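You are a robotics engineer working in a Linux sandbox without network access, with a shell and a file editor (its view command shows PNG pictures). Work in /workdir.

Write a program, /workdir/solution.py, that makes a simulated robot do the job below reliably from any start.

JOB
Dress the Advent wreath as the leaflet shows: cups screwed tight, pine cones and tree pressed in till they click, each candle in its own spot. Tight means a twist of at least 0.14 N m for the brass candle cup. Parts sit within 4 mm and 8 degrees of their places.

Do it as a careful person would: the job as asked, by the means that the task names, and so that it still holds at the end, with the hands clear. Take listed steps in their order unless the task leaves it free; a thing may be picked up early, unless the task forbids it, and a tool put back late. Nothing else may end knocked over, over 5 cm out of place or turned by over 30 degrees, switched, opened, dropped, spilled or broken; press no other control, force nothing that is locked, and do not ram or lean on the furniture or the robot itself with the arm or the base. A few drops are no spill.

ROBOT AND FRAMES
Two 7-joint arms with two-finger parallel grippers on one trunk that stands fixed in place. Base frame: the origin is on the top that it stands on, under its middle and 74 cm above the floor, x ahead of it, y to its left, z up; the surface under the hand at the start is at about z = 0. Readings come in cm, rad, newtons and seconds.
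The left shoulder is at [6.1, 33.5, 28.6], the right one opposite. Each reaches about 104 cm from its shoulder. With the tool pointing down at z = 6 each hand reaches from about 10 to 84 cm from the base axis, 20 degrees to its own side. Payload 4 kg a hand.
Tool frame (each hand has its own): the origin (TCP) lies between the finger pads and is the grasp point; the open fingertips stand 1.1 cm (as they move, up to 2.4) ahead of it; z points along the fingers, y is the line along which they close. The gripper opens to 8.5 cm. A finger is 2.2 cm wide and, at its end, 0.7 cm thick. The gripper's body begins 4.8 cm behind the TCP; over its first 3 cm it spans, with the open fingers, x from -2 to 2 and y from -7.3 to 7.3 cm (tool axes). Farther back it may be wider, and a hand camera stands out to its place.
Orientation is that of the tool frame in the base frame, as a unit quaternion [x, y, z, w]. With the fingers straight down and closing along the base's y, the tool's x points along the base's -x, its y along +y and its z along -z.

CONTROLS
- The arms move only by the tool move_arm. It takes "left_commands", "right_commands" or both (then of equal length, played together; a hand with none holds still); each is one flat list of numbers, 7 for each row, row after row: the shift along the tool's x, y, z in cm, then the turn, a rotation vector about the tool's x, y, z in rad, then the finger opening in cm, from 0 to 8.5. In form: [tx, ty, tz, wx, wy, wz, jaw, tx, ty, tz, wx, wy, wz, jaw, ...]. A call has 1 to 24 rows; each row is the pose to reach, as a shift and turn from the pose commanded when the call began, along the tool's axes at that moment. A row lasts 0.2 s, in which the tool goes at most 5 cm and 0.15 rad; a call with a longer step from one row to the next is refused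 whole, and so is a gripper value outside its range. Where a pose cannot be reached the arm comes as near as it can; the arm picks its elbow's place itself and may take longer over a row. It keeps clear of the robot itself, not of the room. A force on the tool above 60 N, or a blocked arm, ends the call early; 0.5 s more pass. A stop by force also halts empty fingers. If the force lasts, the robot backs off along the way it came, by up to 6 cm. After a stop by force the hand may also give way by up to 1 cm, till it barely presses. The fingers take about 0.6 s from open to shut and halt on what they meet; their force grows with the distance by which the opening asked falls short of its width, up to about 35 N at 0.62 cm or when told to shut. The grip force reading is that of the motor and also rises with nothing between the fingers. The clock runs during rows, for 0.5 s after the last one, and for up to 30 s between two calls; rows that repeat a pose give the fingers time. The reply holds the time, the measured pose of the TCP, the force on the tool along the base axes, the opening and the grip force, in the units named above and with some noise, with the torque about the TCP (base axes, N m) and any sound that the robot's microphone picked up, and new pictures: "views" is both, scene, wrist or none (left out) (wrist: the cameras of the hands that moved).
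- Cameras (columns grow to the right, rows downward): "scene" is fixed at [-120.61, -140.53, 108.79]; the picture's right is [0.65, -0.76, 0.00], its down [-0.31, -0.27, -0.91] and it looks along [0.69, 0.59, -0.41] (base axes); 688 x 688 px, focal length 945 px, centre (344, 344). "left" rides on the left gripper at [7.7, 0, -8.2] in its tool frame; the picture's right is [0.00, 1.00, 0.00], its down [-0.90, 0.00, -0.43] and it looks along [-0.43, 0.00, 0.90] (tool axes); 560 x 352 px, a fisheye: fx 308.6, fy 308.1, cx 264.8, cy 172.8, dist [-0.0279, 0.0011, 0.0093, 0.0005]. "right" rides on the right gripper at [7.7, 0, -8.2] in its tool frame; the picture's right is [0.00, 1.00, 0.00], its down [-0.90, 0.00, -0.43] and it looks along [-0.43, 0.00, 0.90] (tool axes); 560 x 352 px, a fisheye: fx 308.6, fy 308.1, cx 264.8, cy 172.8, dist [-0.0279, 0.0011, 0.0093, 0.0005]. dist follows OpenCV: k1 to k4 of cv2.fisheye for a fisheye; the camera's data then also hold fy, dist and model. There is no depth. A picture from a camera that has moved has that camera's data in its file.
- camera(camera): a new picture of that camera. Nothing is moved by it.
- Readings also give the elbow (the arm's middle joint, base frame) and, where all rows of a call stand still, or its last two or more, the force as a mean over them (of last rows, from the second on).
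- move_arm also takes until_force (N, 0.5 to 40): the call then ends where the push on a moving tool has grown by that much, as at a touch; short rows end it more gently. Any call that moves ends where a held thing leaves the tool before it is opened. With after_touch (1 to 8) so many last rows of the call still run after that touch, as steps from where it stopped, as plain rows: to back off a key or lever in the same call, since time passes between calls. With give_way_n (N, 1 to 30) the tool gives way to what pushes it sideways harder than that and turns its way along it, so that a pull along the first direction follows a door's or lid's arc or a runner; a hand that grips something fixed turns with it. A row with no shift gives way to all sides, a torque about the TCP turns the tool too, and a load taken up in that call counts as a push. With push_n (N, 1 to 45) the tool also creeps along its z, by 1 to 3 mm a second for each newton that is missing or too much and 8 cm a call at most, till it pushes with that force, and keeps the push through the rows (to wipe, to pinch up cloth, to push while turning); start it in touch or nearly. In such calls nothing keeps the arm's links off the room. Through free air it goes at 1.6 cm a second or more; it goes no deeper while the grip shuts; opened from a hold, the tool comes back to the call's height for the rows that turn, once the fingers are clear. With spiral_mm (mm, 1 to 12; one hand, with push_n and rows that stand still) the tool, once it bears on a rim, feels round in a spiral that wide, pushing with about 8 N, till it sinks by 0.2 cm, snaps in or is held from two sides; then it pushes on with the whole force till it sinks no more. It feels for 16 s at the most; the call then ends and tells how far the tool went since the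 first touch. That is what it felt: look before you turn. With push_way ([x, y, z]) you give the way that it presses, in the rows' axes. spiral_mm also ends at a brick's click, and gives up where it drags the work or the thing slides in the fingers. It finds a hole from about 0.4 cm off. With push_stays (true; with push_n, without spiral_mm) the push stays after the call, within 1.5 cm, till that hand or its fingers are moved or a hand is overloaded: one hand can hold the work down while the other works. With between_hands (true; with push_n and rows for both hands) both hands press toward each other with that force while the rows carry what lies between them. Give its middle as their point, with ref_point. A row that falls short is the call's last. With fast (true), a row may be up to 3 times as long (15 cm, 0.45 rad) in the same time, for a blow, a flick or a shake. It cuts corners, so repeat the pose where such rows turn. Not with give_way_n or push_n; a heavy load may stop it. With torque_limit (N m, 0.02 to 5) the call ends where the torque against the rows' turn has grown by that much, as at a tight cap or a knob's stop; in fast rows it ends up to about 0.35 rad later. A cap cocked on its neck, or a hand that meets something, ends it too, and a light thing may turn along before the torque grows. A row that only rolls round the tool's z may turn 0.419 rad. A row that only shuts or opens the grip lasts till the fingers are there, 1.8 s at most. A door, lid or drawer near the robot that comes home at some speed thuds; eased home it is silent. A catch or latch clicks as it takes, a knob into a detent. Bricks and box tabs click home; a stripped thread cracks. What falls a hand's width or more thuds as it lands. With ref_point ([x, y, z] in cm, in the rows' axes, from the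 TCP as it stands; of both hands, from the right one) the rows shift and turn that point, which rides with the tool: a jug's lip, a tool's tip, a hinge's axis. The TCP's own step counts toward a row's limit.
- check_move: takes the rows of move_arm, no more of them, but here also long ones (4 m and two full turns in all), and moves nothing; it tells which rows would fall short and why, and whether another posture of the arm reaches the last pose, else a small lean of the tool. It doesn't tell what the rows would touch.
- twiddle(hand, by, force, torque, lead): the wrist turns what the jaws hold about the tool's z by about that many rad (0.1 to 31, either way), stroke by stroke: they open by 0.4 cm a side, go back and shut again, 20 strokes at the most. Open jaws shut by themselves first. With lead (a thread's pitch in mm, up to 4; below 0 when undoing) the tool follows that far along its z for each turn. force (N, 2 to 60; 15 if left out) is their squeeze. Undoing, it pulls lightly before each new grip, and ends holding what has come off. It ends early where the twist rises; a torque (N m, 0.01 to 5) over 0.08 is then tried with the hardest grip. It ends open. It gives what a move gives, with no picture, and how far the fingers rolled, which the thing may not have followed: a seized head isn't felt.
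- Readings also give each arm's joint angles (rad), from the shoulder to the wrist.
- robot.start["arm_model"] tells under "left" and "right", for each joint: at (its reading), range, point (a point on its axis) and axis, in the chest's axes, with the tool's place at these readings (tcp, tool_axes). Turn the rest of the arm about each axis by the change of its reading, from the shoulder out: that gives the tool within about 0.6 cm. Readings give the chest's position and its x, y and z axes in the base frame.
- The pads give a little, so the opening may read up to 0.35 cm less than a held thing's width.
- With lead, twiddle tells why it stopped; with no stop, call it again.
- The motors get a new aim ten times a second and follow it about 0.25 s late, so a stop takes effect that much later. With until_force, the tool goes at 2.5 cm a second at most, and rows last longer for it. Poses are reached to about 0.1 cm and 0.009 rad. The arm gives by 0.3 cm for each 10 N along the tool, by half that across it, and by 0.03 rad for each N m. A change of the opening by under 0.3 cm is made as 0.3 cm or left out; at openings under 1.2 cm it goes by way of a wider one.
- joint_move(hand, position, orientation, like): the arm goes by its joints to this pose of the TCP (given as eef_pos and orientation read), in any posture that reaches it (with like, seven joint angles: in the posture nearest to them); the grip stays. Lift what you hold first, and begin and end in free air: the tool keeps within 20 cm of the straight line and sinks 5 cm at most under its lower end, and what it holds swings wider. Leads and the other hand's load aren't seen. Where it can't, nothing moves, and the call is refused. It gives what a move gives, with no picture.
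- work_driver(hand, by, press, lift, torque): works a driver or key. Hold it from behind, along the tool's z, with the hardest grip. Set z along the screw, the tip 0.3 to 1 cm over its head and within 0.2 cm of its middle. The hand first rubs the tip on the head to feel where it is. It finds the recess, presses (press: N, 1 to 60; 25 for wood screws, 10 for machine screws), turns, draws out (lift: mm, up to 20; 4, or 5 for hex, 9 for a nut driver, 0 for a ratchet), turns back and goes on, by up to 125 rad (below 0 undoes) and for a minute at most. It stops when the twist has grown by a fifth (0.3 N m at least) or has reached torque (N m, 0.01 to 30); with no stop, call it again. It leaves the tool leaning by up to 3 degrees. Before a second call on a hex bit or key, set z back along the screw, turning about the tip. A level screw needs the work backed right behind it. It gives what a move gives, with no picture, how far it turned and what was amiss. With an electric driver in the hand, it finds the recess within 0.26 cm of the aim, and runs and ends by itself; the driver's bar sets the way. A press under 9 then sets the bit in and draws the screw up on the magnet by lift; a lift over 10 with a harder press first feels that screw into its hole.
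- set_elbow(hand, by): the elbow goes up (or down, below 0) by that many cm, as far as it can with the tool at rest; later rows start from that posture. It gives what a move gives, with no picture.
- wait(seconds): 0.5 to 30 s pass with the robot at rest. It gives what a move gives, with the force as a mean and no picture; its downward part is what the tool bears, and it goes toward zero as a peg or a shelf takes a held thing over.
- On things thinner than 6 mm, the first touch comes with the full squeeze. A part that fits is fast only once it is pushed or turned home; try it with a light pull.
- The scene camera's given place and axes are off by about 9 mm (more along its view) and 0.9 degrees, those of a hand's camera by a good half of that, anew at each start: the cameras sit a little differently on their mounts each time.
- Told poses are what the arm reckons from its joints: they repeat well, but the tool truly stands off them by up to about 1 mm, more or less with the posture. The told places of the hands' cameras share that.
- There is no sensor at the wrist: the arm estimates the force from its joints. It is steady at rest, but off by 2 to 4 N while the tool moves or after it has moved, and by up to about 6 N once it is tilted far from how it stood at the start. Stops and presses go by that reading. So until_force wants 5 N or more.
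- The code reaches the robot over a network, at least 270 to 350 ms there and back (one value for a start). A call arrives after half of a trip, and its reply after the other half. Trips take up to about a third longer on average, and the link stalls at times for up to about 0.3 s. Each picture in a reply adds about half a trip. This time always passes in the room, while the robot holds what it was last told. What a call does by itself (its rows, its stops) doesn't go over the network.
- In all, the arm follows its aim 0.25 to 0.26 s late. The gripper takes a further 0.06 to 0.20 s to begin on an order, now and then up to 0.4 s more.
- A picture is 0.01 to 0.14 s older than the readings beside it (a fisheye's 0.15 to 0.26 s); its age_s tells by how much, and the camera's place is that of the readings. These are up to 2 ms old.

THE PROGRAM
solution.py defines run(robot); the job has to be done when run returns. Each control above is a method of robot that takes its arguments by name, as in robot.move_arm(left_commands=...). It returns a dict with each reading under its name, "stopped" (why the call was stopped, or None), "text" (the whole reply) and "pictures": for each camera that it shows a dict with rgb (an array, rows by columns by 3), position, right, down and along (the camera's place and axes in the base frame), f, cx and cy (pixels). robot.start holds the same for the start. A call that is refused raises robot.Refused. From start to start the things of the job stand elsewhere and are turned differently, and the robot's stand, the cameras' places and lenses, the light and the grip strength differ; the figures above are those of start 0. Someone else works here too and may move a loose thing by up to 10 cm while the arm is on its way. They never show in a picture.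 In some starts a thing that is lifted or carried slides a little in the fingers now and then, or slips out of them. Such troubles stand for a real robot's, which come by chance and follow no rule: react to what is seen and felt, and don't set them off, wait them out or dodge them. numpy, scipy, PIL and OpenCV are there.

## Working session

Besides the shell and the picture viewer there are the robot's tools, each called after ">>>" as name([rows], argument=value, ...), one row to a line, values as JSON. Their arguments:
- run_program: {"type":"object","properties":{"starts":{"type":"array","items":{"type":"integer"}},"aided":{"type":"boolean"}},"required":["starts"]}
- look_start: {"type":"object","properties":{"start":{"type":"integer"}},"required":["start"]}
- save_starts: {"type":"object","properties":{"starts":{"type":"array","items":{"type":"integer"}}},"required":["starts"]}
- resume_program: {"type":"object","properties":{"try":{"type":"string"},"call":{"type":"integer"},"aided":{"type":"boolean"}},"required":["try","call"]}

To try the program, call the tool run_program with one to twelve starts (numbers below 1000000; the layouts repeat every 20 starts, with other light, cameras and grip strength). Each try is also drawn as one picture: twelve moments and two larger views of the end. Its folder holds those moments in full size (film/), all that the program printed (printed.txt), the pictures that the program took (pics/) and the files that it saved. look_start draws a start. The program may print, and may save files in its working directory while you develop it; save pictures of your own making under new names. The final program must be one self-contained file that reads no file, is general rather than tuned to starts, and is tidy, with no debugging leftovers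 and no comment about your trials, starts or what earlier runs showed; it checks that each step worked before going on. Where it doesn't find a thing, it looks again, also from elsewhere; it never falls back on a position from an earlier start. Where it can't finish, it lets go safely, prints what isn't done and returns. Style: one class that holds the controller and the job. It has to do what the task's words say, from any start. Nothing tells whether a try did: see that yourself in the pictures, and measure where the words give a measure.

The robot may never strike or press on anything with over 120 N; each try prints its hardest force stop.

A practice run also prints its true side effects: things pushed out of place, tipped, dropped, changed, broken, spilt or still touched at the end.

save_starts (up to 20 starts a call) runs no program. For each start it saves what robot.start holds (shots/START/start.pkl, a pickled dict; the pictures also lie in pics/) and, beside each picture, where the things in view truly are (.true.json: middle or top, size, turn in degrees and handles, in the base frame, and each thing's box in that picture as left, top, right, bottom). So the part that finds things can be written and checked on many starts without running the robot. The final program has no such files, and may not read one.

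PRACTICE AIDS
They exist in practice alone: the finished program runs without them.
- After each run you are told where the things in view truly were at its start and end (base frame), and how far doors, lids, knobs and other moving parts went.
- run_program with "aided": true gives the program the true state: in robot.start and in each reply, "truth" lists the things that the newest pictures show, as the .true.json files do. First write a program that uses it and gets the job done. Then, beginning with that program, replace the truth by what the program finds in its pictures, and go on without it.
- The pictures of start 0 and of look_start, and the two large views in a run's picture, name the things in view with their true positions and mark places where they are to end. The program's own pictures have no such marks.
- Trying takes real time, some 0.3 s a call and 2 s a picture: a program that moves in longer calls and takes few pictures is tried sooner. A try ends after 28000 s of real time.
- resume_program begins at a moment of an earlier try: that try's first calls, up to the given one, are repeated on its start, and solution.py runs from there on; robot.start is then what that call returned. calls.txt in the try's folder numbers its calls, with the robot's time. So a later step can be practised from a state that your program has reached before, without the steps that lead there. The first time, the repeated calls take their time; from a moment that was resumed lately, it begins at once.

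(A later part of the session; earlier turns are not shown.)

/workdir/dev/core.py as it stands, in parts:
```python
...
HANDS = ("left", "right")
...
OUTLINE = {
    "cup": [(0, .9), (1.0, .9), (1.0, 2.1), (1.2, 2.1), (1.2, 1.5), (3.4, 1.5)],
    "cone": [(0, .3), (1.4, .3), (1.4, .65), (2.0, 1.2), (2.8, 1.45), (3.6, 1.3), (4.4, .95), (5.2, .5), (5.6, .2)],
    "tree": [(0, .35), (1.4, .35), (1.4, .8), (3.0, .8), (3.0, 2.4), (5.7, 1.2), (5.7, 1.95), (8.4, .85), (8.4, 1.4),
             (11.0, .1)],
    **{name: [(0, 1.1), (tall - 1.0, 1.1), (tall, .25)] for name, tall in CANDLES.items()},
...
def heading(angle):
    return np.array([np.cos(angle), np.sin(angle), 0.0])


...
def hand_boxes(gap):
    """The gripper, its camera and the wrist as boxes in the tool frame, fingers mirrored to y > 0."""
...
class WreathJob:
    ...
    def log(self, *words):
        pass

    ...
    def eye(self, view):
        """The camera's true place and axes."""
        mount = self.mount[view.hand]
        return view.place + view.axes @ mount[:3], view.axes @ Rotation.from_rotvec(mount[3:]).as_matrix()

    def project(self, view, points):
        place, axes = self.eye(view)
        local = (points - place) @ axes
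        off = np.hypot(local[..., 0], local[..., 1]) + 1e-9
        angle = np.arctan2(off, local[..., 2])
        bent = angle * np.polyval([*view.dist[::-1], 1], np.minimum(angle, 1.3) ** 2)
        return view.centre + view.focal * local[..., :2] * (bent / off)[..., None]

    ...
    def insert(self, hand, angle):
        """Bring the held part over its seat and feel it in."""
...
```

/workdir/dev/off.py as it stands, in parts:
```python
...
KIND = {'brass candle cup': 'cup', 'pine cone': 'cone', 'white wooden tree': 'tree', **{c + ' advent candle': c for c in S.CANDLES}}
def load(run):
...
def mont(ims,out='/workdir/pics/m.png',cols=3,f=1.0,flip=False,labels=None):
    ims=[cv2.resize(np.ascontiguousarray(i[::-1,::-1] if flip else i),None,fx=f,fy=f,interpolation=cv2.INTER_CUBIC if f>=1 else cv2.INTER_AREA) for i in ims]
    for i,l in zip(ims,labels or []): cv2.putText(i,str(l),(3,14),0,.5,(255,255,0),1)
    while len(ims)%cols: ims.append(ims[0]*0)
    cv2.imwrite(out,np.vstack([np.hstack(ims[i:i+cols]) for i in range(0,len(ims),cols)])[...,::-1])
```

View /workdir/pics/m.png

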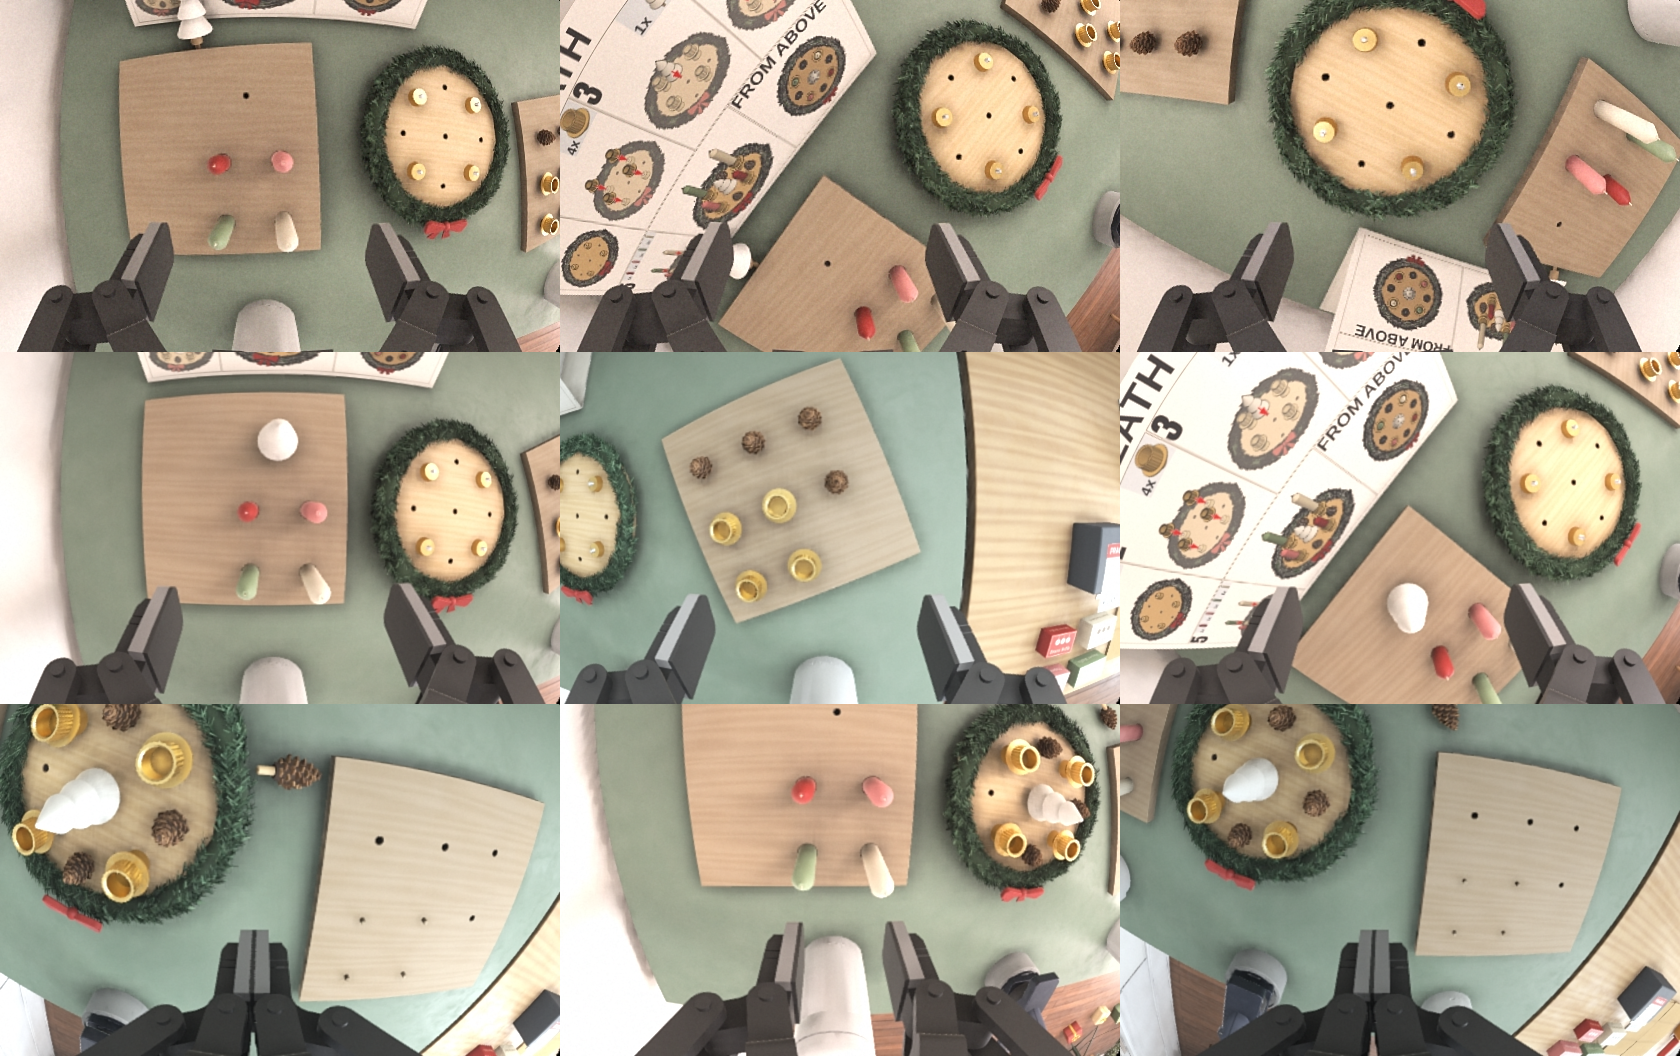

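View /workdir/pics/m2.png

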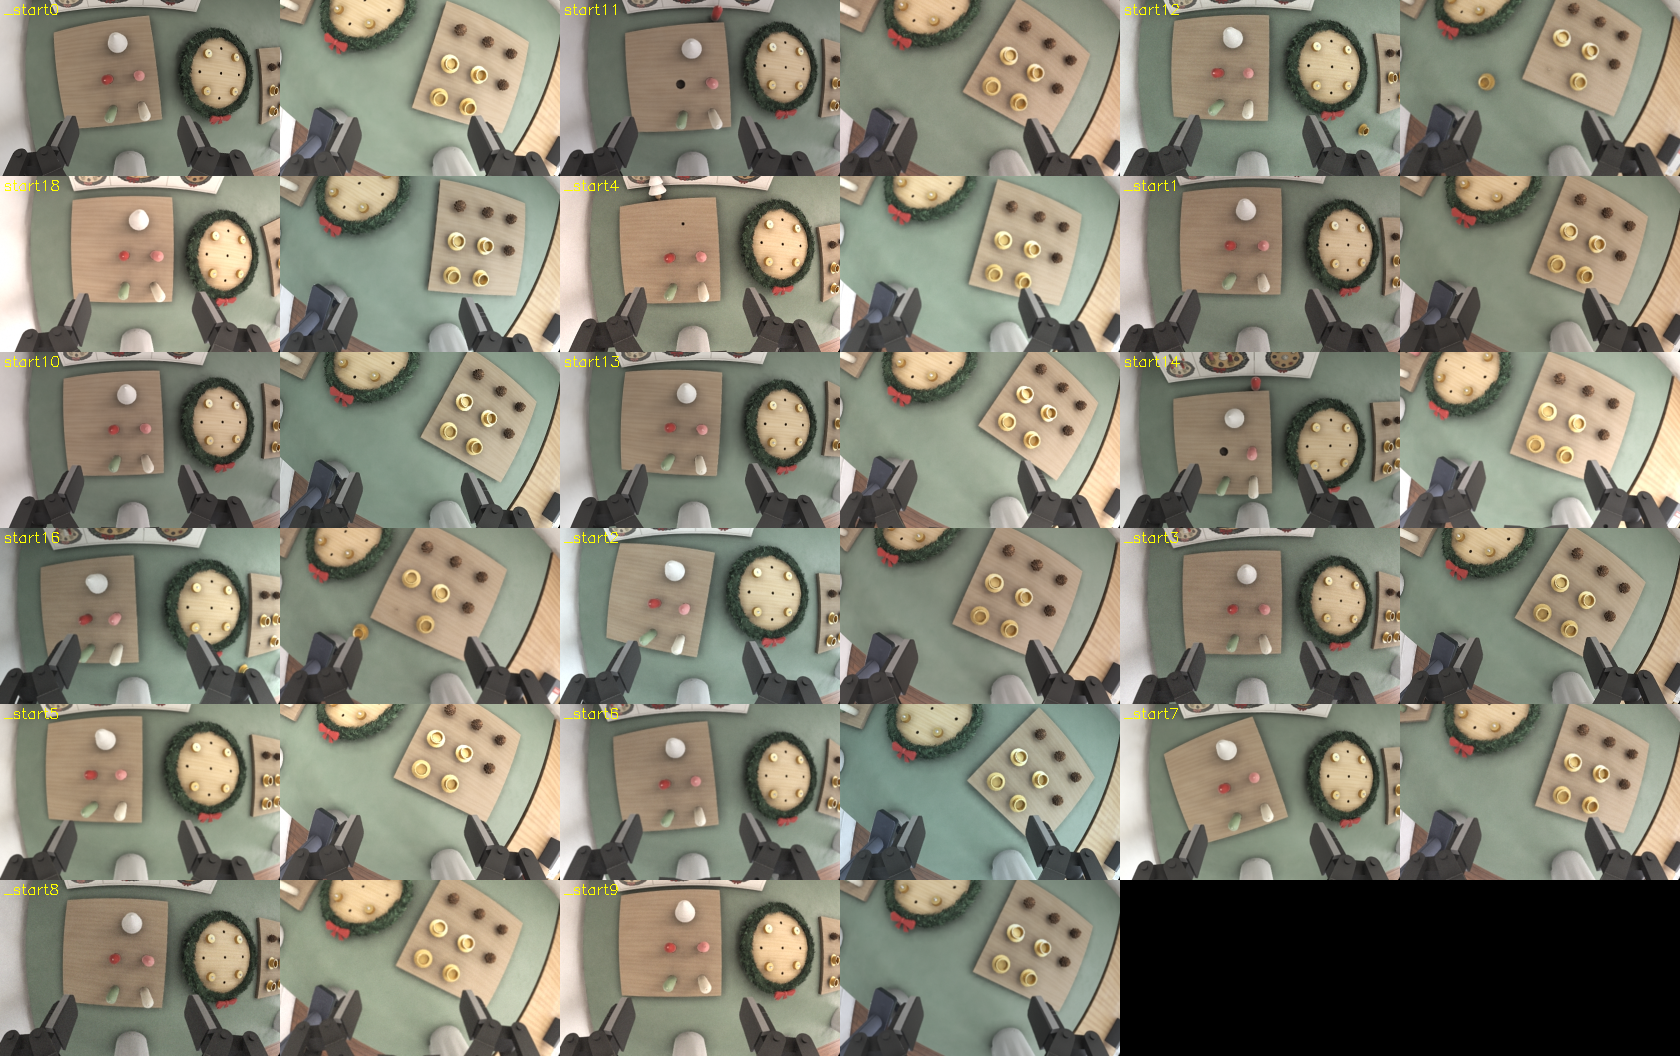

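```bash
cd /workdir && cat >> dev/off.py <<'E'
RUNS=sorted(glob.glob('/workdir/runs/008_*')+glob.glob('/workdir/runs/009_*')+glob.glob('/workdir/runs/010_*'))
def true_parts(v):
    out=[]
    for t in v.truth:
        if t['name'] in KIND:
            k=KIND[t['name']]; a=np.radians(t['tilt']); axis=np.array([np.sin(a),0,np.cos(a)]) if t['tilt']>20 else S.UP
            out.append(NS(kind=k,foot=np.array(t['centre'])-axis*S.OUTLINE[k][-1][0]/2,axis=axis,seat=None,tilt=t['tilt']))
    return out
def true_wreath(v):
    t=[t for t in v.truth if t['name']=='fir wreath']
    if not t: return None
    t=t[0]; bow=np.radians(t['yaw']-90)
    return np.r_[np.array(t['centre'][:2])-.5*S.heading(bow)[:2],bow]
def sil(J,v,p,outline=None,up=1):
    m=np.zeros((352*up,560*up),np.uint8); o=outline or S.OUTLINE[p.kind]
    across=np.linalg.svd(np.reshape(p.axis,(1,3)))[2][1:]; t=np.linspace(0,2*np.pi,32,endpoint=False); c=np.c_[np.cos(t),np.sin(t)]@across
    R=[(J.project(v,p.foot+h*p.axis+r*c)+.5)*up-.5 for h,r in o]
    for a,b in zip(R,R[1:]): cv2.fillConvexPoly(m,cv2.convexHull(np.round(np.vstack([a,b])*16).astype(np.int32)),1,shift=4)
    return m
E
cat > /tmp/a.py <<'E'
import sys; sys.path.insert(0,'/workdir/dev')
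from off import *
# zoomed overlays of the outlines at true places
J,V=load('010_start1')
ims=[]
for k in ['cup','cone','tree','red','cream']:
    n=0
    for v in V:
        if n>=6: break
        if not (v.tag.startswith('pick') or v.index in (5,7,12,14)): continue
        for p in true_parts(v):
            if p.kind!=k: continue
            c=J.project(v,p.foot+p.axis*S.OUTLINE[k][-1][0]*.55); d=np.linalg.norm(p.foot+p.axis*S.OUTLINE[k][-1][0]*.55-J.eye(v)[0])
            if not (60<c[0]<500 and 60<c[1]<290) or d>24 or v.held[v.hand]: continue
            m=sil(J,v,p,up=4); im=cv2.resize(v.rgb,None,fx=4,fy=4,interpolation=cv2.INTER_CUBIC)
            cv2.drawContours(im,cv2.findContours(m,0,1)[0],-1,(0,255,255),1)
            s=int(4*308/d*(3.2 if k in('cup','cone') else 5)); ims.append(cv2.resize(cv2.getRectSubPix(im,(2*s,2*s),tuple(4*c)),(280,280),interpolation=cv2.INTER_AREA)); n+=1; break
    while len(ims)%6: ims.append(ims[0]*0)
mont(ims,cols=6)
E
python3 /tmp/a.py
```

```text
(no output)
```

View /workdir/pics/m.png

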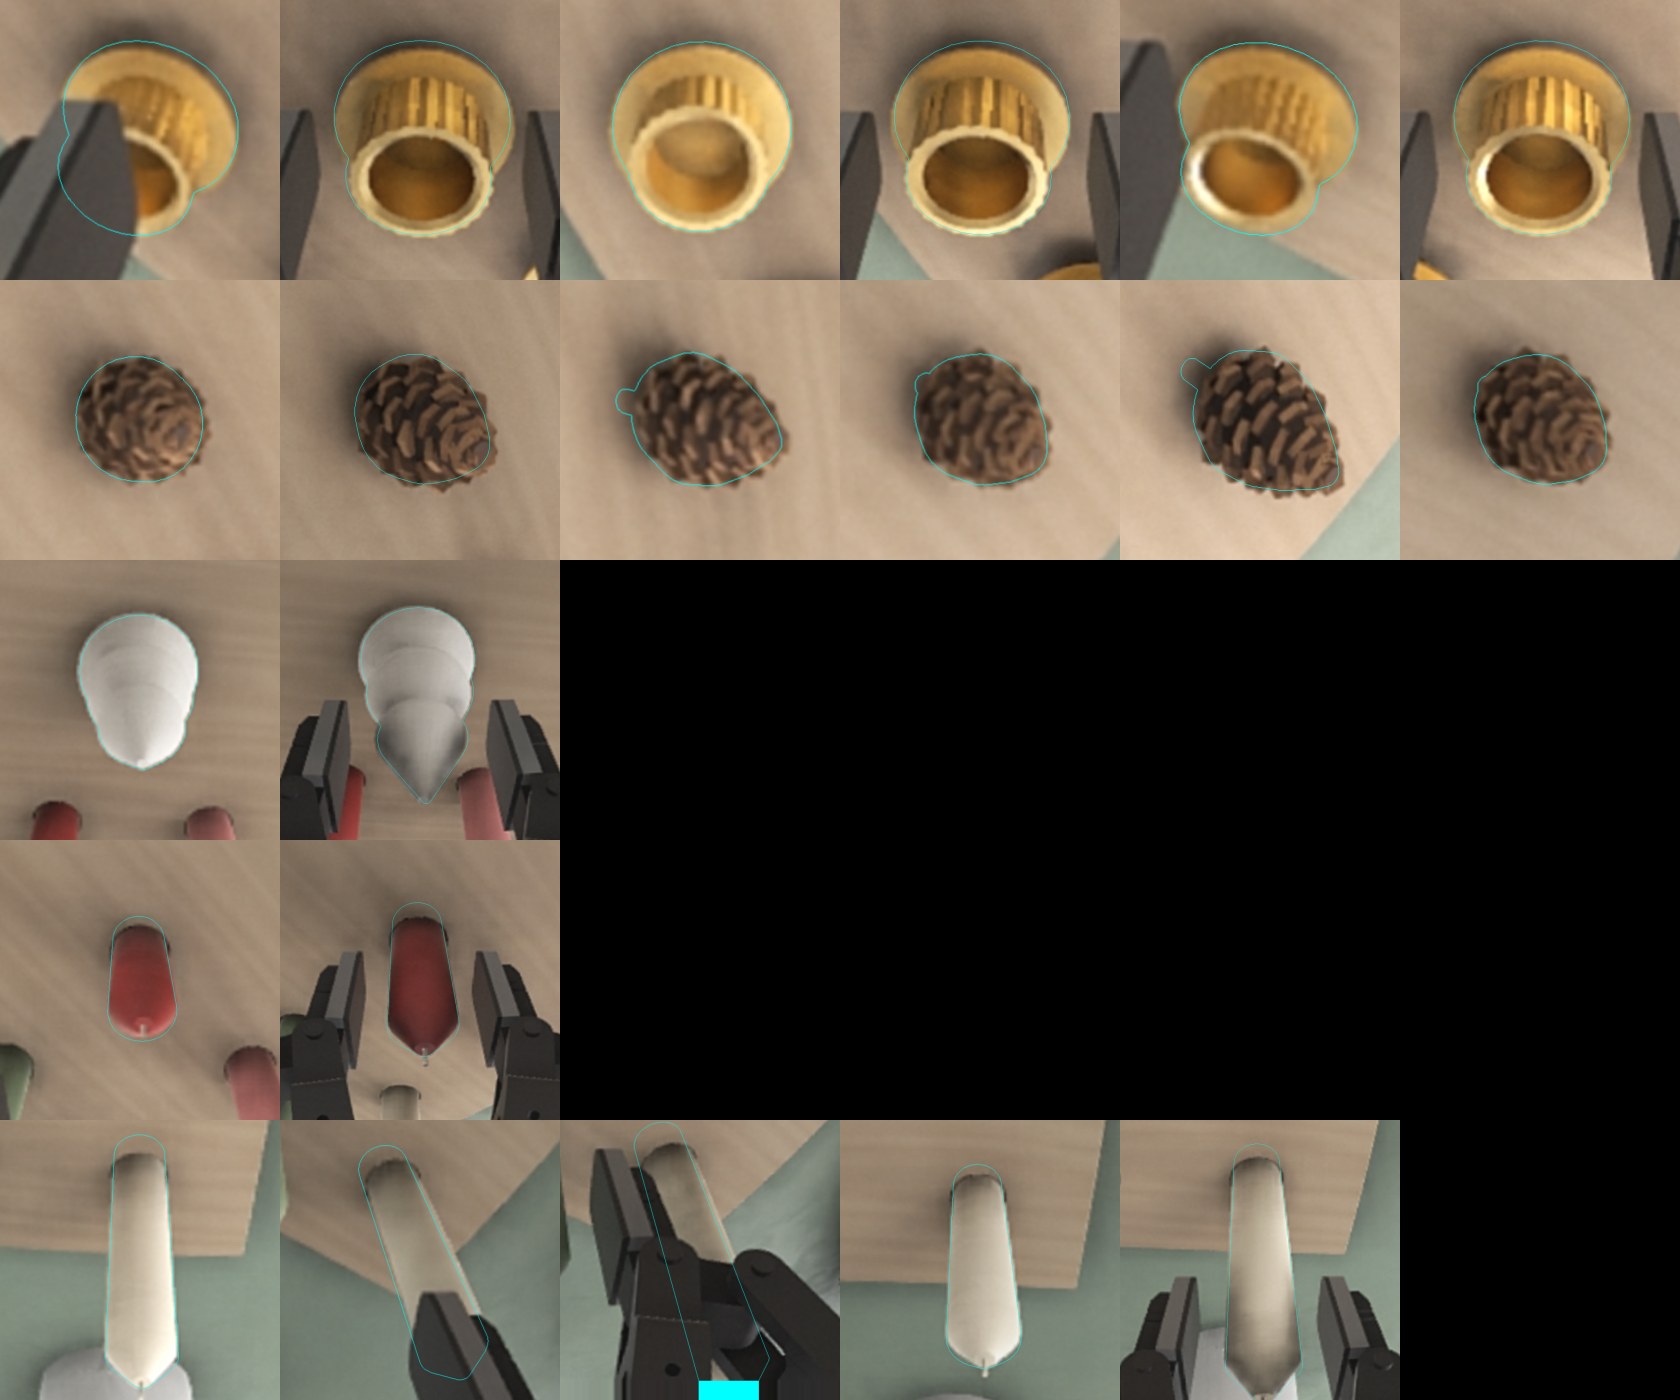

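```bash
cd /workdir && cat > /tmp/col.py <<'E'
import sys; sys.path.insert(0,'/workdir/dev')
from off import *
rng=np.random.default_rng(0)
def hand_mask(J,v):
    m=np.zeros((352,560),np.uint8); place,axes=v.tool
    for b in S.hand_boxes(v.gap)[:6]:
        for s in (-1,1):
            g=np.stack(np.meshgrid(*[np.linspace(b[0,i],b[1,i],4) for i in range(3)]),-1).reshape(-1,3)*(1,s,1)
            g=g[g[:,2]>-7.9]
            if len(g): cv2.fillConvexPoly(m,cv2.convexHull(np.round(J.project(v,place+g@axes.T)).astype(np.int32)),1)
    return m
def samp(v,px):
    px=np.round(px).astype(int); ok=(px[:,0]>=0)&(px[:,0]<560)&(px[:,1]>=0)&(px[:,1]<352); px=px[ok]
    px=px[v.hm[px[:,1],px[:,0]]==0]
    return v.sm[px[:,1],px[:,0]]
D={}
for r in RUNS:
    J,V=load(r); ref={}
    for v in V:
        v.hm=hand_mask(J,v); v.sm=np.log(cv2.GaussianBlur(v.rgb.astype(np.float32),(0,0),.8)+10)
    t=np.linspace(0,2*np.pi,200); C=np.c_[np.cos(t),np.sin(t),0*t]
    w=true_wreath(V[6])
    for h in S.HANDS:
        ref[h]=np.median(np.vstack([samp(v,J.project(v,np.r_[w[:2],0]+16.5*C)) for v in V[:16] if v.hand==h]),0)
    print(r[-7:],{h:np.exp(x).round()-10 for h,x in ref.items()})
    for v in V:
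        def add(k,x):
            if len(x): D.setdefault(k,[]).append(np.c_[x[rng.integers(len(x),size=40)]-ref[v.hand],np.full(40,np.median(v.sm[...,1])-ref[v.hand][1]),np.full(40,RUNS.index(r)),np.full(40,v.index)])
        P=true_parts(v); M=[sil(J,v,p,[(max(h,(1.9-p.foot[2]) if p.foot[2]<1.9 and p.tilt<20 else 0,3 if p.kind=='tree' else 1.5 if p.kind=='cone' else 0),r) for h,r in S.OUTLINE[p.kind]]) for p in P]; allm=np.sum(M,0) if M else np.zeros((352,560))
        for p,m in zip(P,M):
            e=(cv2.erode(m,np.ones((5,5)))>0)&(allm==1)&(v.hm==0)
            if e.sum()>60 and p.tilt<4: add(p.kind,v.sm[e])
        v.hm=v.hm|cv2.dilate((allm>0).astype(np.uint8),np.ones((5,5)))
        w=true_wreath(v)
        if w is not None:
            c=np.r_[w[:2],0]
            add('plate',samp(v,J.project(v,c+(0,0,2.4)+rng.uniform(1,5,(200,1))*C)))
            add('fir',samp(v,J.project(v,c+(0,0,4.5)+12*C)))
            add('bow',samp(v,J.project(v,c+(0,0,4)+13.8*S.heading(w[2])+.3*C)))
        for t in v.truth:
            c=np.array(t['centre'])*(1,1,0); y=np.radians(t['yaw'])
            if 'board' in t['name']: add('board',samp(v,J.project(v,c+(0,0,1.8)+rng.uniform(0,12,(200,1))*C)))
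            if 'leaflet' in t['name']: add('paper',samp(v,J.project(v,c-9.65*S.heading(y+np.pi/2)+rng.uniform(-20,20,(200,1))*S.heading(y)+rng.uniform(1,28,(200,1))*(np.cos(.5)*S.UP+np.sin(.5)*S.heading(y+np.pi/2)))))
        add('table',samp(v,J.project(v,np.array([56,-12,0])+rng.uniform(0,6,(200,1))*C)))
        add('table',samp(v,J.project(v,np.array([13,15,0])+rng.uniform(0,3,(200,1))*C)))
pickle.dump({k:np.vstack(x) for k,x in D.items()},open('/tmp/col.pkl','wb'))
E
python3 /tmp/col.py; cat > /tmp/a.py <<'E'
import pickle,numpy as np,cv2
np.set_printoptions(precision=2,suppress=True,linewidth=200)
D=pickle.load(open('/tmp/col.pkl','rb'))
im=np.full((800,1700,3),255,np.uint8)
col=dict(table=(120,160,120),board=(80,120,170),plate=(120,220,240),fir=(0,70,0),bow=(120,0,200),paper=(200,200,200),cup=(0,170,230),cone=(20,40,80),tree=(255,150,0),red=(0,0,255),pink=(200,130,255),green=(0,230,0),cream=(200,0,120))
rng=np.random.default_rng(0)
for k,c in col.items():
    x=D[k]; f=np.c_[x[:,0]-x[:,1],x[:,1]-x[:,2],x[:,:3].mean(1)]
    print(k,len(f),np.median(f,0),np.percentile(f,5,0),np.percentile(f,95,0), 'viewmed corr',np.corrcoef(f[:,2],x[:,3])[0,1].round(2))
    for p in f[rng.integers(len(f),size=1500)]:
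        cv2.circle(im,(int(150+p[0]*500),int(700-p[1]*500)),1,c,-1); cv2.circle(im,(int(1000+(p[0]+p[1])*400),int(250-p[2]*250)),1,c,-1)
cv2.imwrite('/workdir/pics/m.png',im)
E
python3 /tmp/a.py
```

```text
_start0 {'left': array([116., 122., 107.], dtype=float32), 'right': array([129., 137., 120.], dtype=float32)}
start11 {'left': array([108., 114., 102.], dtype=float32), 'right': array([125., 128., 112.], dtype=float32)}
start12 {'left': array([120., 131., 115.], dtype=float32), 'right': array([127., 136., 118.], dtype=float32)}
start18 {'left': array([155., 158., 138.], dtype=float32), 'right': array([127., 140., 126.], dtype=float32)}
_start4 {'left': array([135., 134., 115.], dtype=float32), 'right': array([122., 132., 118.], dtype=float32)}
_start1 {'left': array([111., 115., 101.], dtype=float32), 'right': array([116., 120., 104.], dtype=float32)}
start10 {'left': array([114., 120., 108.], dtype=float32), 'right': array([113., 126., 111.], dtype=float32)}
start13 {'left': array([119., 128., 114.], dtype=float32), 'right': array([127., 134., 117.], dtype=float32)}
start14 {'left': array([106., 115., 101.], dtype=float32), 'right': array([135., 141., 126.], dtype=float32)}
start16 {'left': array([109., 119., 107.], dtype=float32), 'right': array([109., 114., 100.], dtype=float32)}
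_start2 {'left': array([118., 133., 122.], dtype=float32), 'right': array([119., 127., 112.], dtype=float32)}
_start3 {'left': array([116., 124., 110.], dtype=float32), 'right': array([119., 129., 113.], dtype=float32)}
_start5 {'left': array([117., 123., 105.], dtype=float32), 'right': array([120., 125., 109.], dtype=float32)}
_start6 {'left': array([113., 122., 108.], dtype=float32), 'right': array([107., 127., 118.], dtype=float32)}
_start7 {'left': array([121., 131., 114.], dtype=float32), 'right': array([127., 134., 119.], dtype=float32)}
_start8 {'left': array([104., 111.,  97.], dtype=float32), 'right': array([121., 125., 107.], dtype=float32)}
_start9 {'left': array([128., 131., 112.], dtype=float32), 'right': array([119., 131., 118.], dtype=float32)}
table 57280 [-0.02 -0.01  0.14] [-0.04 -0.04 -0.07] [0.02 0.01 0.31] viewmed corr 0.15
board 76960 [0.18 0.05 0.18] [ 0.15  0.01 -0.09] [0.21 0.07 0.42] viewmed corr 0.3
plate 49040 [0.19 0.11 0.3 ] [ 0.16  0.05 -0.13] [0.24 0.15 0.51] viewmed corr 0.44
fir 56800 [-0.07  0.05 -0.54] [-0.13 -0.03 -1.01] [0.2  0.1  0.11] viewmed corr 0.15
bow 27720 [ 0.52 -0.05 -0.04] [-0.01 -0.09 -0.39] [ 0.81 -0.    0.22] viewmed corr 0.12
paper 15640 [ 0.09 -0.07  0.38] [ 0.07 -0.08 -0.5 ] [0.25 0.15 0.6 ] viewmed corr 0.06
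cup 150320 [ 0.3   0.41 -0.04] [ 0.15  0.13 -0.63] [0.45 0.66 0.45] viewmed corr 0.18
cone 120880 [ 0.28  0.09 -0.65] [ 0.2   0.   -1.17] [ 0.32  0.14 -0.12] viewmed corr 0.26
tree 28080 [ 0.1  -0.06  0.4 ] [ 0.07 -0.1  -0.02] [ 0.14 -0.01  0.7 ] viewmed corr 0.47
red 19200 [ 0.81 -0.05 -0.33] [ 0.48 -0.09 -0.79] [ 0.91 -0.01  0.03] viewmed corr 0.17
pink 20560 [ 0.46 -0.07  0.07] [ 0.35 -0.1  -0.52] [ 0.51 -0.03  0.41] viewmed corr 0.31
green 14480 [-0.01  0.09 -0.08] [-0.04  0.04 -0.71] [0.04 0.12 0.32] viewmed corr 0.3
cream 21760 [0.13 0.01 0.25] [ 0.09 -0.05 -0.39] [0.17 0.05 0.62] viewmed corr 0.24
```

View /workdir/pics/m.png

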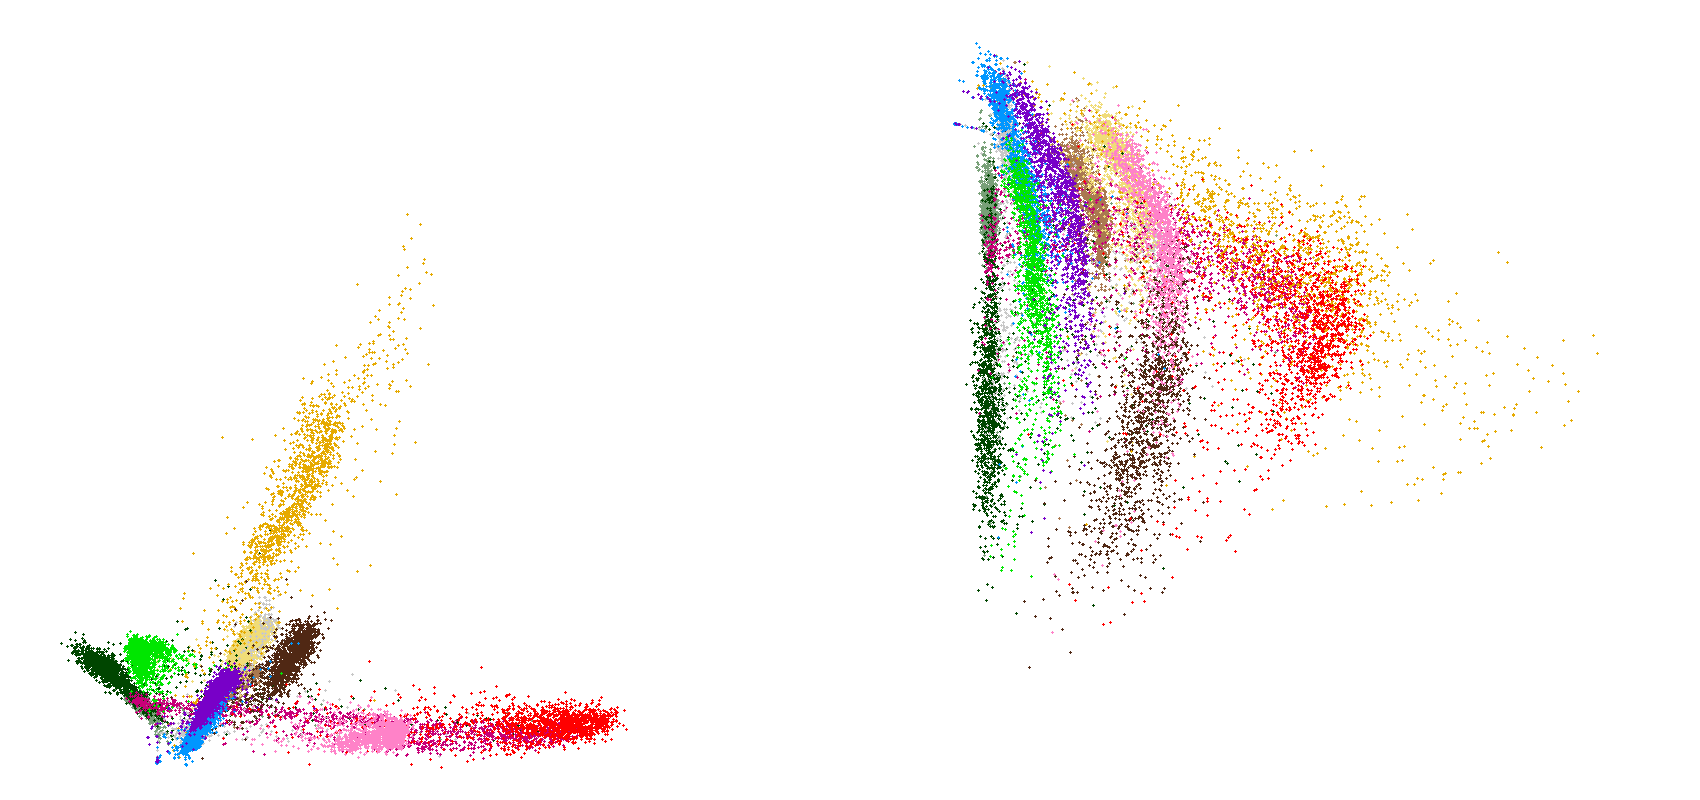

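```bash
cd /workdir && python3 - <<'E'
s=open('/tmp/col.py').read()
s=s.replace("""        ref[h]=np.median(np.vstack([samp(v,J.project(v,np.r_[w[:2],0]+16.5*C)) for v in V[:16] if v.hand==h]),0)
""","""        L=np.vstack([v.sm[::4,::4].reshape(-1,3) for v in V[:16] if v.hand==h and v.index in (0,1,2,3,9,10)])
        L=L[(L[:,1]>np.log(95))&(L[:,1]<np.log(215))]; ch=-np.diff(L,axis=1); m=np.array([-.09,.11])
        for rad in (.1,.08,.06,.04,.03):
            near=np.linalg.norm(ch-m,axis=1)<rad; m=np.median(ch[near],0)
        ref[h]=np.median(L[near],0); ref[h]=ref[h][1]+np.array([m[0],0,-m[1]]); print(m,near.mean())
""").replace("""        v.hm=v.hm|cv2""","""        add('hand',v.sm[300:350,60:130].reshape(-1,3)) if v.gap>8 else None
        v.hm=v.hm|cv2""")
open('/tmp/col.py','w').write(s)
E
python3 /tmp/col.py | grep -v start | tr '\n' ';'; cat > /tmp/a.py <<'E'
import pickle,numpy as np,cv2
np.set_printoptions(precision=3,suppress=True,linewidth=200)
D=pickle.load(open('/tmp/col.pkl','rb'))
for k,x in D.items():
    f=np.c_[x[:,0]-x[:,1],x[:,1]-x[:,2],x[:,:3].mean(1)]
    print(k)
    q=np.percentile(f[:,2],[0,10,30,70,90,100])
    for a,b in zip(q,q[1:]):
        g=f[(f[:,2]>=a)&(f[:,2]<=b)]; m=np.median(g,0); print('    ',m,1.48*np.median(np.abs(g-m),0)[:2])
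E
python3 /tmp/a.py
```

```text
[-0.07  0.12] 0.41116133518776077;[-0.08  0.12] 0.5263692749763464;[-0.07  0.09] 0.3798949788928167;[-0.04  0.12] 0.48471716837578566;[-0.1   0.11] 0.4220746039856924;[-0.07  0.12] 0.48353235408080597;[-0.03  0.12] 0.44447539092030397;[-0.12  0.09] 0.5112803359191517;[-0.02  0.14] 0.4396643005608063;[-0.1   0.11] 0.48999797938977574;[-0.05  0.12] 0.40725303694203985;[-0.05  0.13] 0.46906441918202013;[-0.06  0.1 ] 0.41150996743137325;[-0.12  0.11] 0.514200194904636;[-0.08  0.1 ] 0.40212288937154067;[-0.07  0.12] 0.5021892047085845;[-0.09  0.11] 0.35768945939274255;[-0.07  0.11] 0.4957075602326225;[-0.11  0.1 ] 0.3868136813681368;[-0.06  0.12] 0.47450170891001997;[-0.13  0.08] 0.4558583209820241;[-0.06  0.1 ] 0.4855175140870597;[-0.08  0.1 ] 0.38435289517648313;[-0.09  0.11] 0.4923282188125417;[-0.07  0.14] 0.42892121561284746;[-0.06  0.13] 0.49052762345146483;[-0.08  0.11] 0.40849639369154844;[-0.17  0.07] 0.49401974327010545;[-0.08  0.13] 0.46489697419714127;[-0.07  0.11] 0.5067494506261119;[-0.08  0.12] 0.35422837032649224;[-0.05  0.14] 0.4715979169521721;[-0.04  0.14] 0.4316444119261021;[-0.11  0.09] 0.47207767483183144;cream
     [ 0.169  0.03  -0.475] [0.025 0.027]
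     [ 0.172  0.034 -0.152] [0.016 0.016]
     [0.148 0.019 0.161] [0.015 0.022]
     [ 0.128 -0.015  0.378] [0.012 0.019]
     [ 0.114 -0.041  0.523] [0.01  0.015]
green
     [ 0.03   0.075 -0.801] [0.024 0.035]
     [ 0.021  0.1   -0.459] [0.018 0.017]
     [ 0.     0.104 -0.163] [0.015 0.014]
     [-0.008  0.092  0.11 ] [0.009 0.02 ]
     [-0.002  0.062  0.242] [0.008 0.019]
pink
     [ 0.473 -0.048 -0.608] [0.035 0.024]
     [ 0.506 -0.057 -0.288] [0.019 0.019]
     [ 0.498 -0.066 -0.03 ] [0.021 0.014]
     [ 0.443 -0.076  0.198] [0.03  0.012]
     [ 0.406 -0.084  0.321] [0.028 0.009]
red
     [ 0.7   -0.046 -0.891] [0.119 0.028]
     [ 0.808 -0.039 -0.632] [0.075 0.019]
     [ 0.857 -0.041 -0.425] [0.061 0.019]
     [ 0.847 -0.053 -0.237] [0.082 0.021]
     [ 0.719 -0.061 -0.063] [0.158 0.025]
cup
     [ 0.435  0.554 -0.753] [0.1   0.169]
     [ 0.361  0.496 -0.421] [0.043 0.092]
     [ 0.326  0.428 -0.151] [0.048 0.116]
     [0.258 0.326 0.082] [0.04  0.094]
     [0.178 0.181 0.335] [0.056 0.124]
cone
     [ 0.261  0.031 -1.305] [0.036 0.04 ]
     [ 0.285  0.062 -1.063] [0.025 0.034]
     [ 0.303  0.092 -0.768] [0.023 0.031]
     [ 0.315  0.113 -0.494] [0.021 0.027]
     [ 0.312  0.114 -0.24 ] [0.028 0.032]
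tree
     [ 0.147 -0.021 -0.135] [0.015 0.019]
     [ 0.138 -0.028  0.06 ] [0.013 0.015]
     [ 0.117 -0.054  0.296] [0.011 0.018]
     [ 0.102 -0.082  0.509] [0.007 0.011]
     [ 0.095 -0.092  0.612] [0.01  0.012]
hand
     [ 0.103 -0.088 -1.156] [0.014 0.02 ]
     [ 0.105 -0.087 -0.959] [0.013 0.022]
     [ 0.104 -0.087 -0.786] [0.011 0.017]
     [ 0.103 -0.09  -0.603] [0.009 0.015]
     [ 0.1   -0.083 -0.376] [0.017 0.031]
plate
     [ 0.241  0.119 -0.234] [0.014 0.023]
     [ 0.241  0.132 -0.021] [0.013 0.019]
     [0.211 0.118 0.185] [0.016 0.026]
     [0.196 0.101 0.328] [0.011 0.018]
     [0.187 0.088 0.412] [0.013 0.023]
fir
     [-0.048  0.049 -1.125] [0.039 0.029]
     [-0.067  0.065 -0.897] [0.033 0.026]
     [-0.069  0.068 -0.648] [0.035 0.026]
     [-0.012  0.019 -0.313] [0.04  0.034]
     [ 0.014 -0.008 -0.   ] [0.024 0.017]
bow
     [ 0.7   -0.053 -0.507] [0.207 0.02 ]
     [ 0.739 -0.059 -0.323] [0.106 0.016]
     [ 0.567 -0.05  -0.153] [0.245 0.03 ]
     [ 0.351 -0.036 -0.002] [0.282 0.041]
     [ 0.246 -0.054  0.138] [0.222 0.041]
board
     [ 0.217  0.048 -0.216] [0.013 0.011]
     [ 0.215  0.056 -0.061] [0.009 0.009]
     [0.204 0.055 0.075] [0.014 0.011]
     [0.184 0.033 0.217] [0.007 0.015]
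     [0.179 0.023 0.322] [0.008 0.016]
paper
     [ 0.103 -0.059 -0.584] [0.039 0.026]
     [ 0.2   -0.009 -0.278] [0.098 0.091]
     [ 0.109 -0.066  0.271] [0.007 0.009]
     [ 0.105 -0.07   0.406] [0.005 0.006]
     [ 0.103 -0.072  0.49 ] [0.005 0.007]
table
     [-0.003  0.002 -0.221] [0.023 0.018]
     [-0.004  0.    -0.063] [0.01  0.006]
     [-0.003 -0.001  0.027] [0.011 0.006]
     [-0.001 -0.004  0.11 ] [0.013 0.008]
     [ 0.023 -0.025  0.213] [0.019 0.022]
```

```bash
cd /workdir && cp dev/core.py dev/core_v1.py && cat > dev/vis.py <<'E'
# perception under development
import sys; sys.path.insert(0,'/workdir/dev')
from off import *
from core import *
from scipy import ndimage
COLOURS = {
    "table": (-.6, (-.1, 0, 0), (.3, .02, -.02), (.022, .018)),
    "board": (-.45, (0, .21, .055), (.45, .17, .015), (.018, .018)),
    "plate": (-.4, (0, .24, .13), (.55, .17, .07), (.02, .028)),
    "fir": (-1.4, (-.6, -.065, .06), (-.25, -.03, .03), (.04, .035)),
    "dark": (-1.6, (-1, .10, -.087), (-.3, .10, -.085), (.025, .03)),
    "tree": (-.25, (0, .125, -.05), (.8, .09, -.10), (.018, .022)),
    "cup": (-1.1, (-.4, .37, .5), (.4, .2, .22), (.06, .12)),
    "cone": (-1.5, (-1.3, .26, .04), (-.25, .32, .12), (.032, .035)),
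    "red": (-1.1, (-.3, .82, -.045), (0, .75, -.06), (.11, .03)),
    "pink": (-.7, (0, .5, -.06), (.45, .37, -.085), (.04, .025)),
    "green": (-.7, (-.1, .005, .102), (.35, -.005, .06), (.022, .022)),
    "cream": (-.5, (0, .163, .03), (.65, .105, -.05), (.017, .02)),
}
def tint(rgb):
    logs = np.log(rgb + 10)
    return np.stack([logs.mean(axis=-1), logs[..., 0] - logs[..., 1], logs[..., 1] - logs[..., 2]], axis=-1)
def misfit(tints, name):
    dimmest, dim, bright, spread = COLOURS[name]
    light = tints[..., 0]
    share = np.clip((light - dim[0]) / (bright[0] - dim[0]), 0, 1)[..., None]
    off = (tints[..., 1:] - np.float32(dim[1:]) - share * np.float32(np.subtract(bright, dim)[1:])) / np.float32(spread)
    return (off ** 2).sum(axis=-1) + ((light - np.clip(light, dimmest, bright[0])) / .1) ** 2
def shares(tints):
    odds = np.stack([(1 + misfit(tints, name) / 6) ** -4 / (np.prod(COLOURS[name][3]) * (COLOURS[name][2][0]-COLOURS[name][0])) ** .5 for name in COLOURS], axis=-1)
    return odds / (odds.sum(axis=-1, keepdims=True) + .1)
def balance(views):
    tints = np.vstack([tint(cv2.blur(v.rgb, (4, 4))[::4, ::4].astype(np.float32)).reshape(-1, 3) for v in views])
    tints = tints[(tints[:, 0] > 4.5) & (tints[:, 0] < 5.35)]
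    table = np.array([0, -.09, .11])
    for radius in (.1, .08, .06, .04, .03):
        table = np.median(tints[np.linalg.norm((tints - table)[:, 1:], axis=1) < radius], axis=0)
    return table.astype(np.float32)
def hand_mask(J,v):
    m=np.zeros((352,560),np.uint8); place,axes=v.tool
    for b in S.hand_boxes(v.gap)[:6]:
        for s in (-1,1):
            g=np.stack(np.meshgrid(*[np.linspace(b[0,i],b[1,i],4) for i in range(3)]),-1).reshape(-1,3)*(1,s,1)
            cv2.fillConvexPoly(m,cv2.convexHull(np.round(J.project(v,place+g@axes.T)).astype(np.int32)),1)
    return m
PAL=np.array([(90,120,90),(150,110,70),(230,200,140),(0,50,0),(0,0,120),(255,255,255),(255,200,0),(90,30,0),(255,0,0),(255,120,220),(0,255,0),(0,220,255)])
E
cat > /tmp/a.py <<'E'
import sys; sys.path.insert(0,'/workdir/dev')
from vis import *
ims=[]
for r,idx in (('009_start4',(0,2)),('009_start18',(0,76)),('010_start6',(10,20,48,57,98)),('010_start16',(0,10,90))):
    J,V=load(r); B={h:balance([v for v in V[:16] if v.hand==h][:2]) for h in HANDS}
    for i in idx:
        v=V[i]; P=shares(tint(cv2.GaussianBlur(v.rgb.astype(np.float32),(0,0),.8))-B[v.hand])
        im=(P@PAL).astype(np.uint8); cv2.drawContours(im,cv2.findContours(hand_mask(J,v),1,1)[0],-1,(255,0,255),1); ims.append(im)
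mont(ims,cols=3)
E
time python3 /tmp/a.py
```

```text
real	0m3.533s
user	0m3.271s
sys	0m0.243s
```

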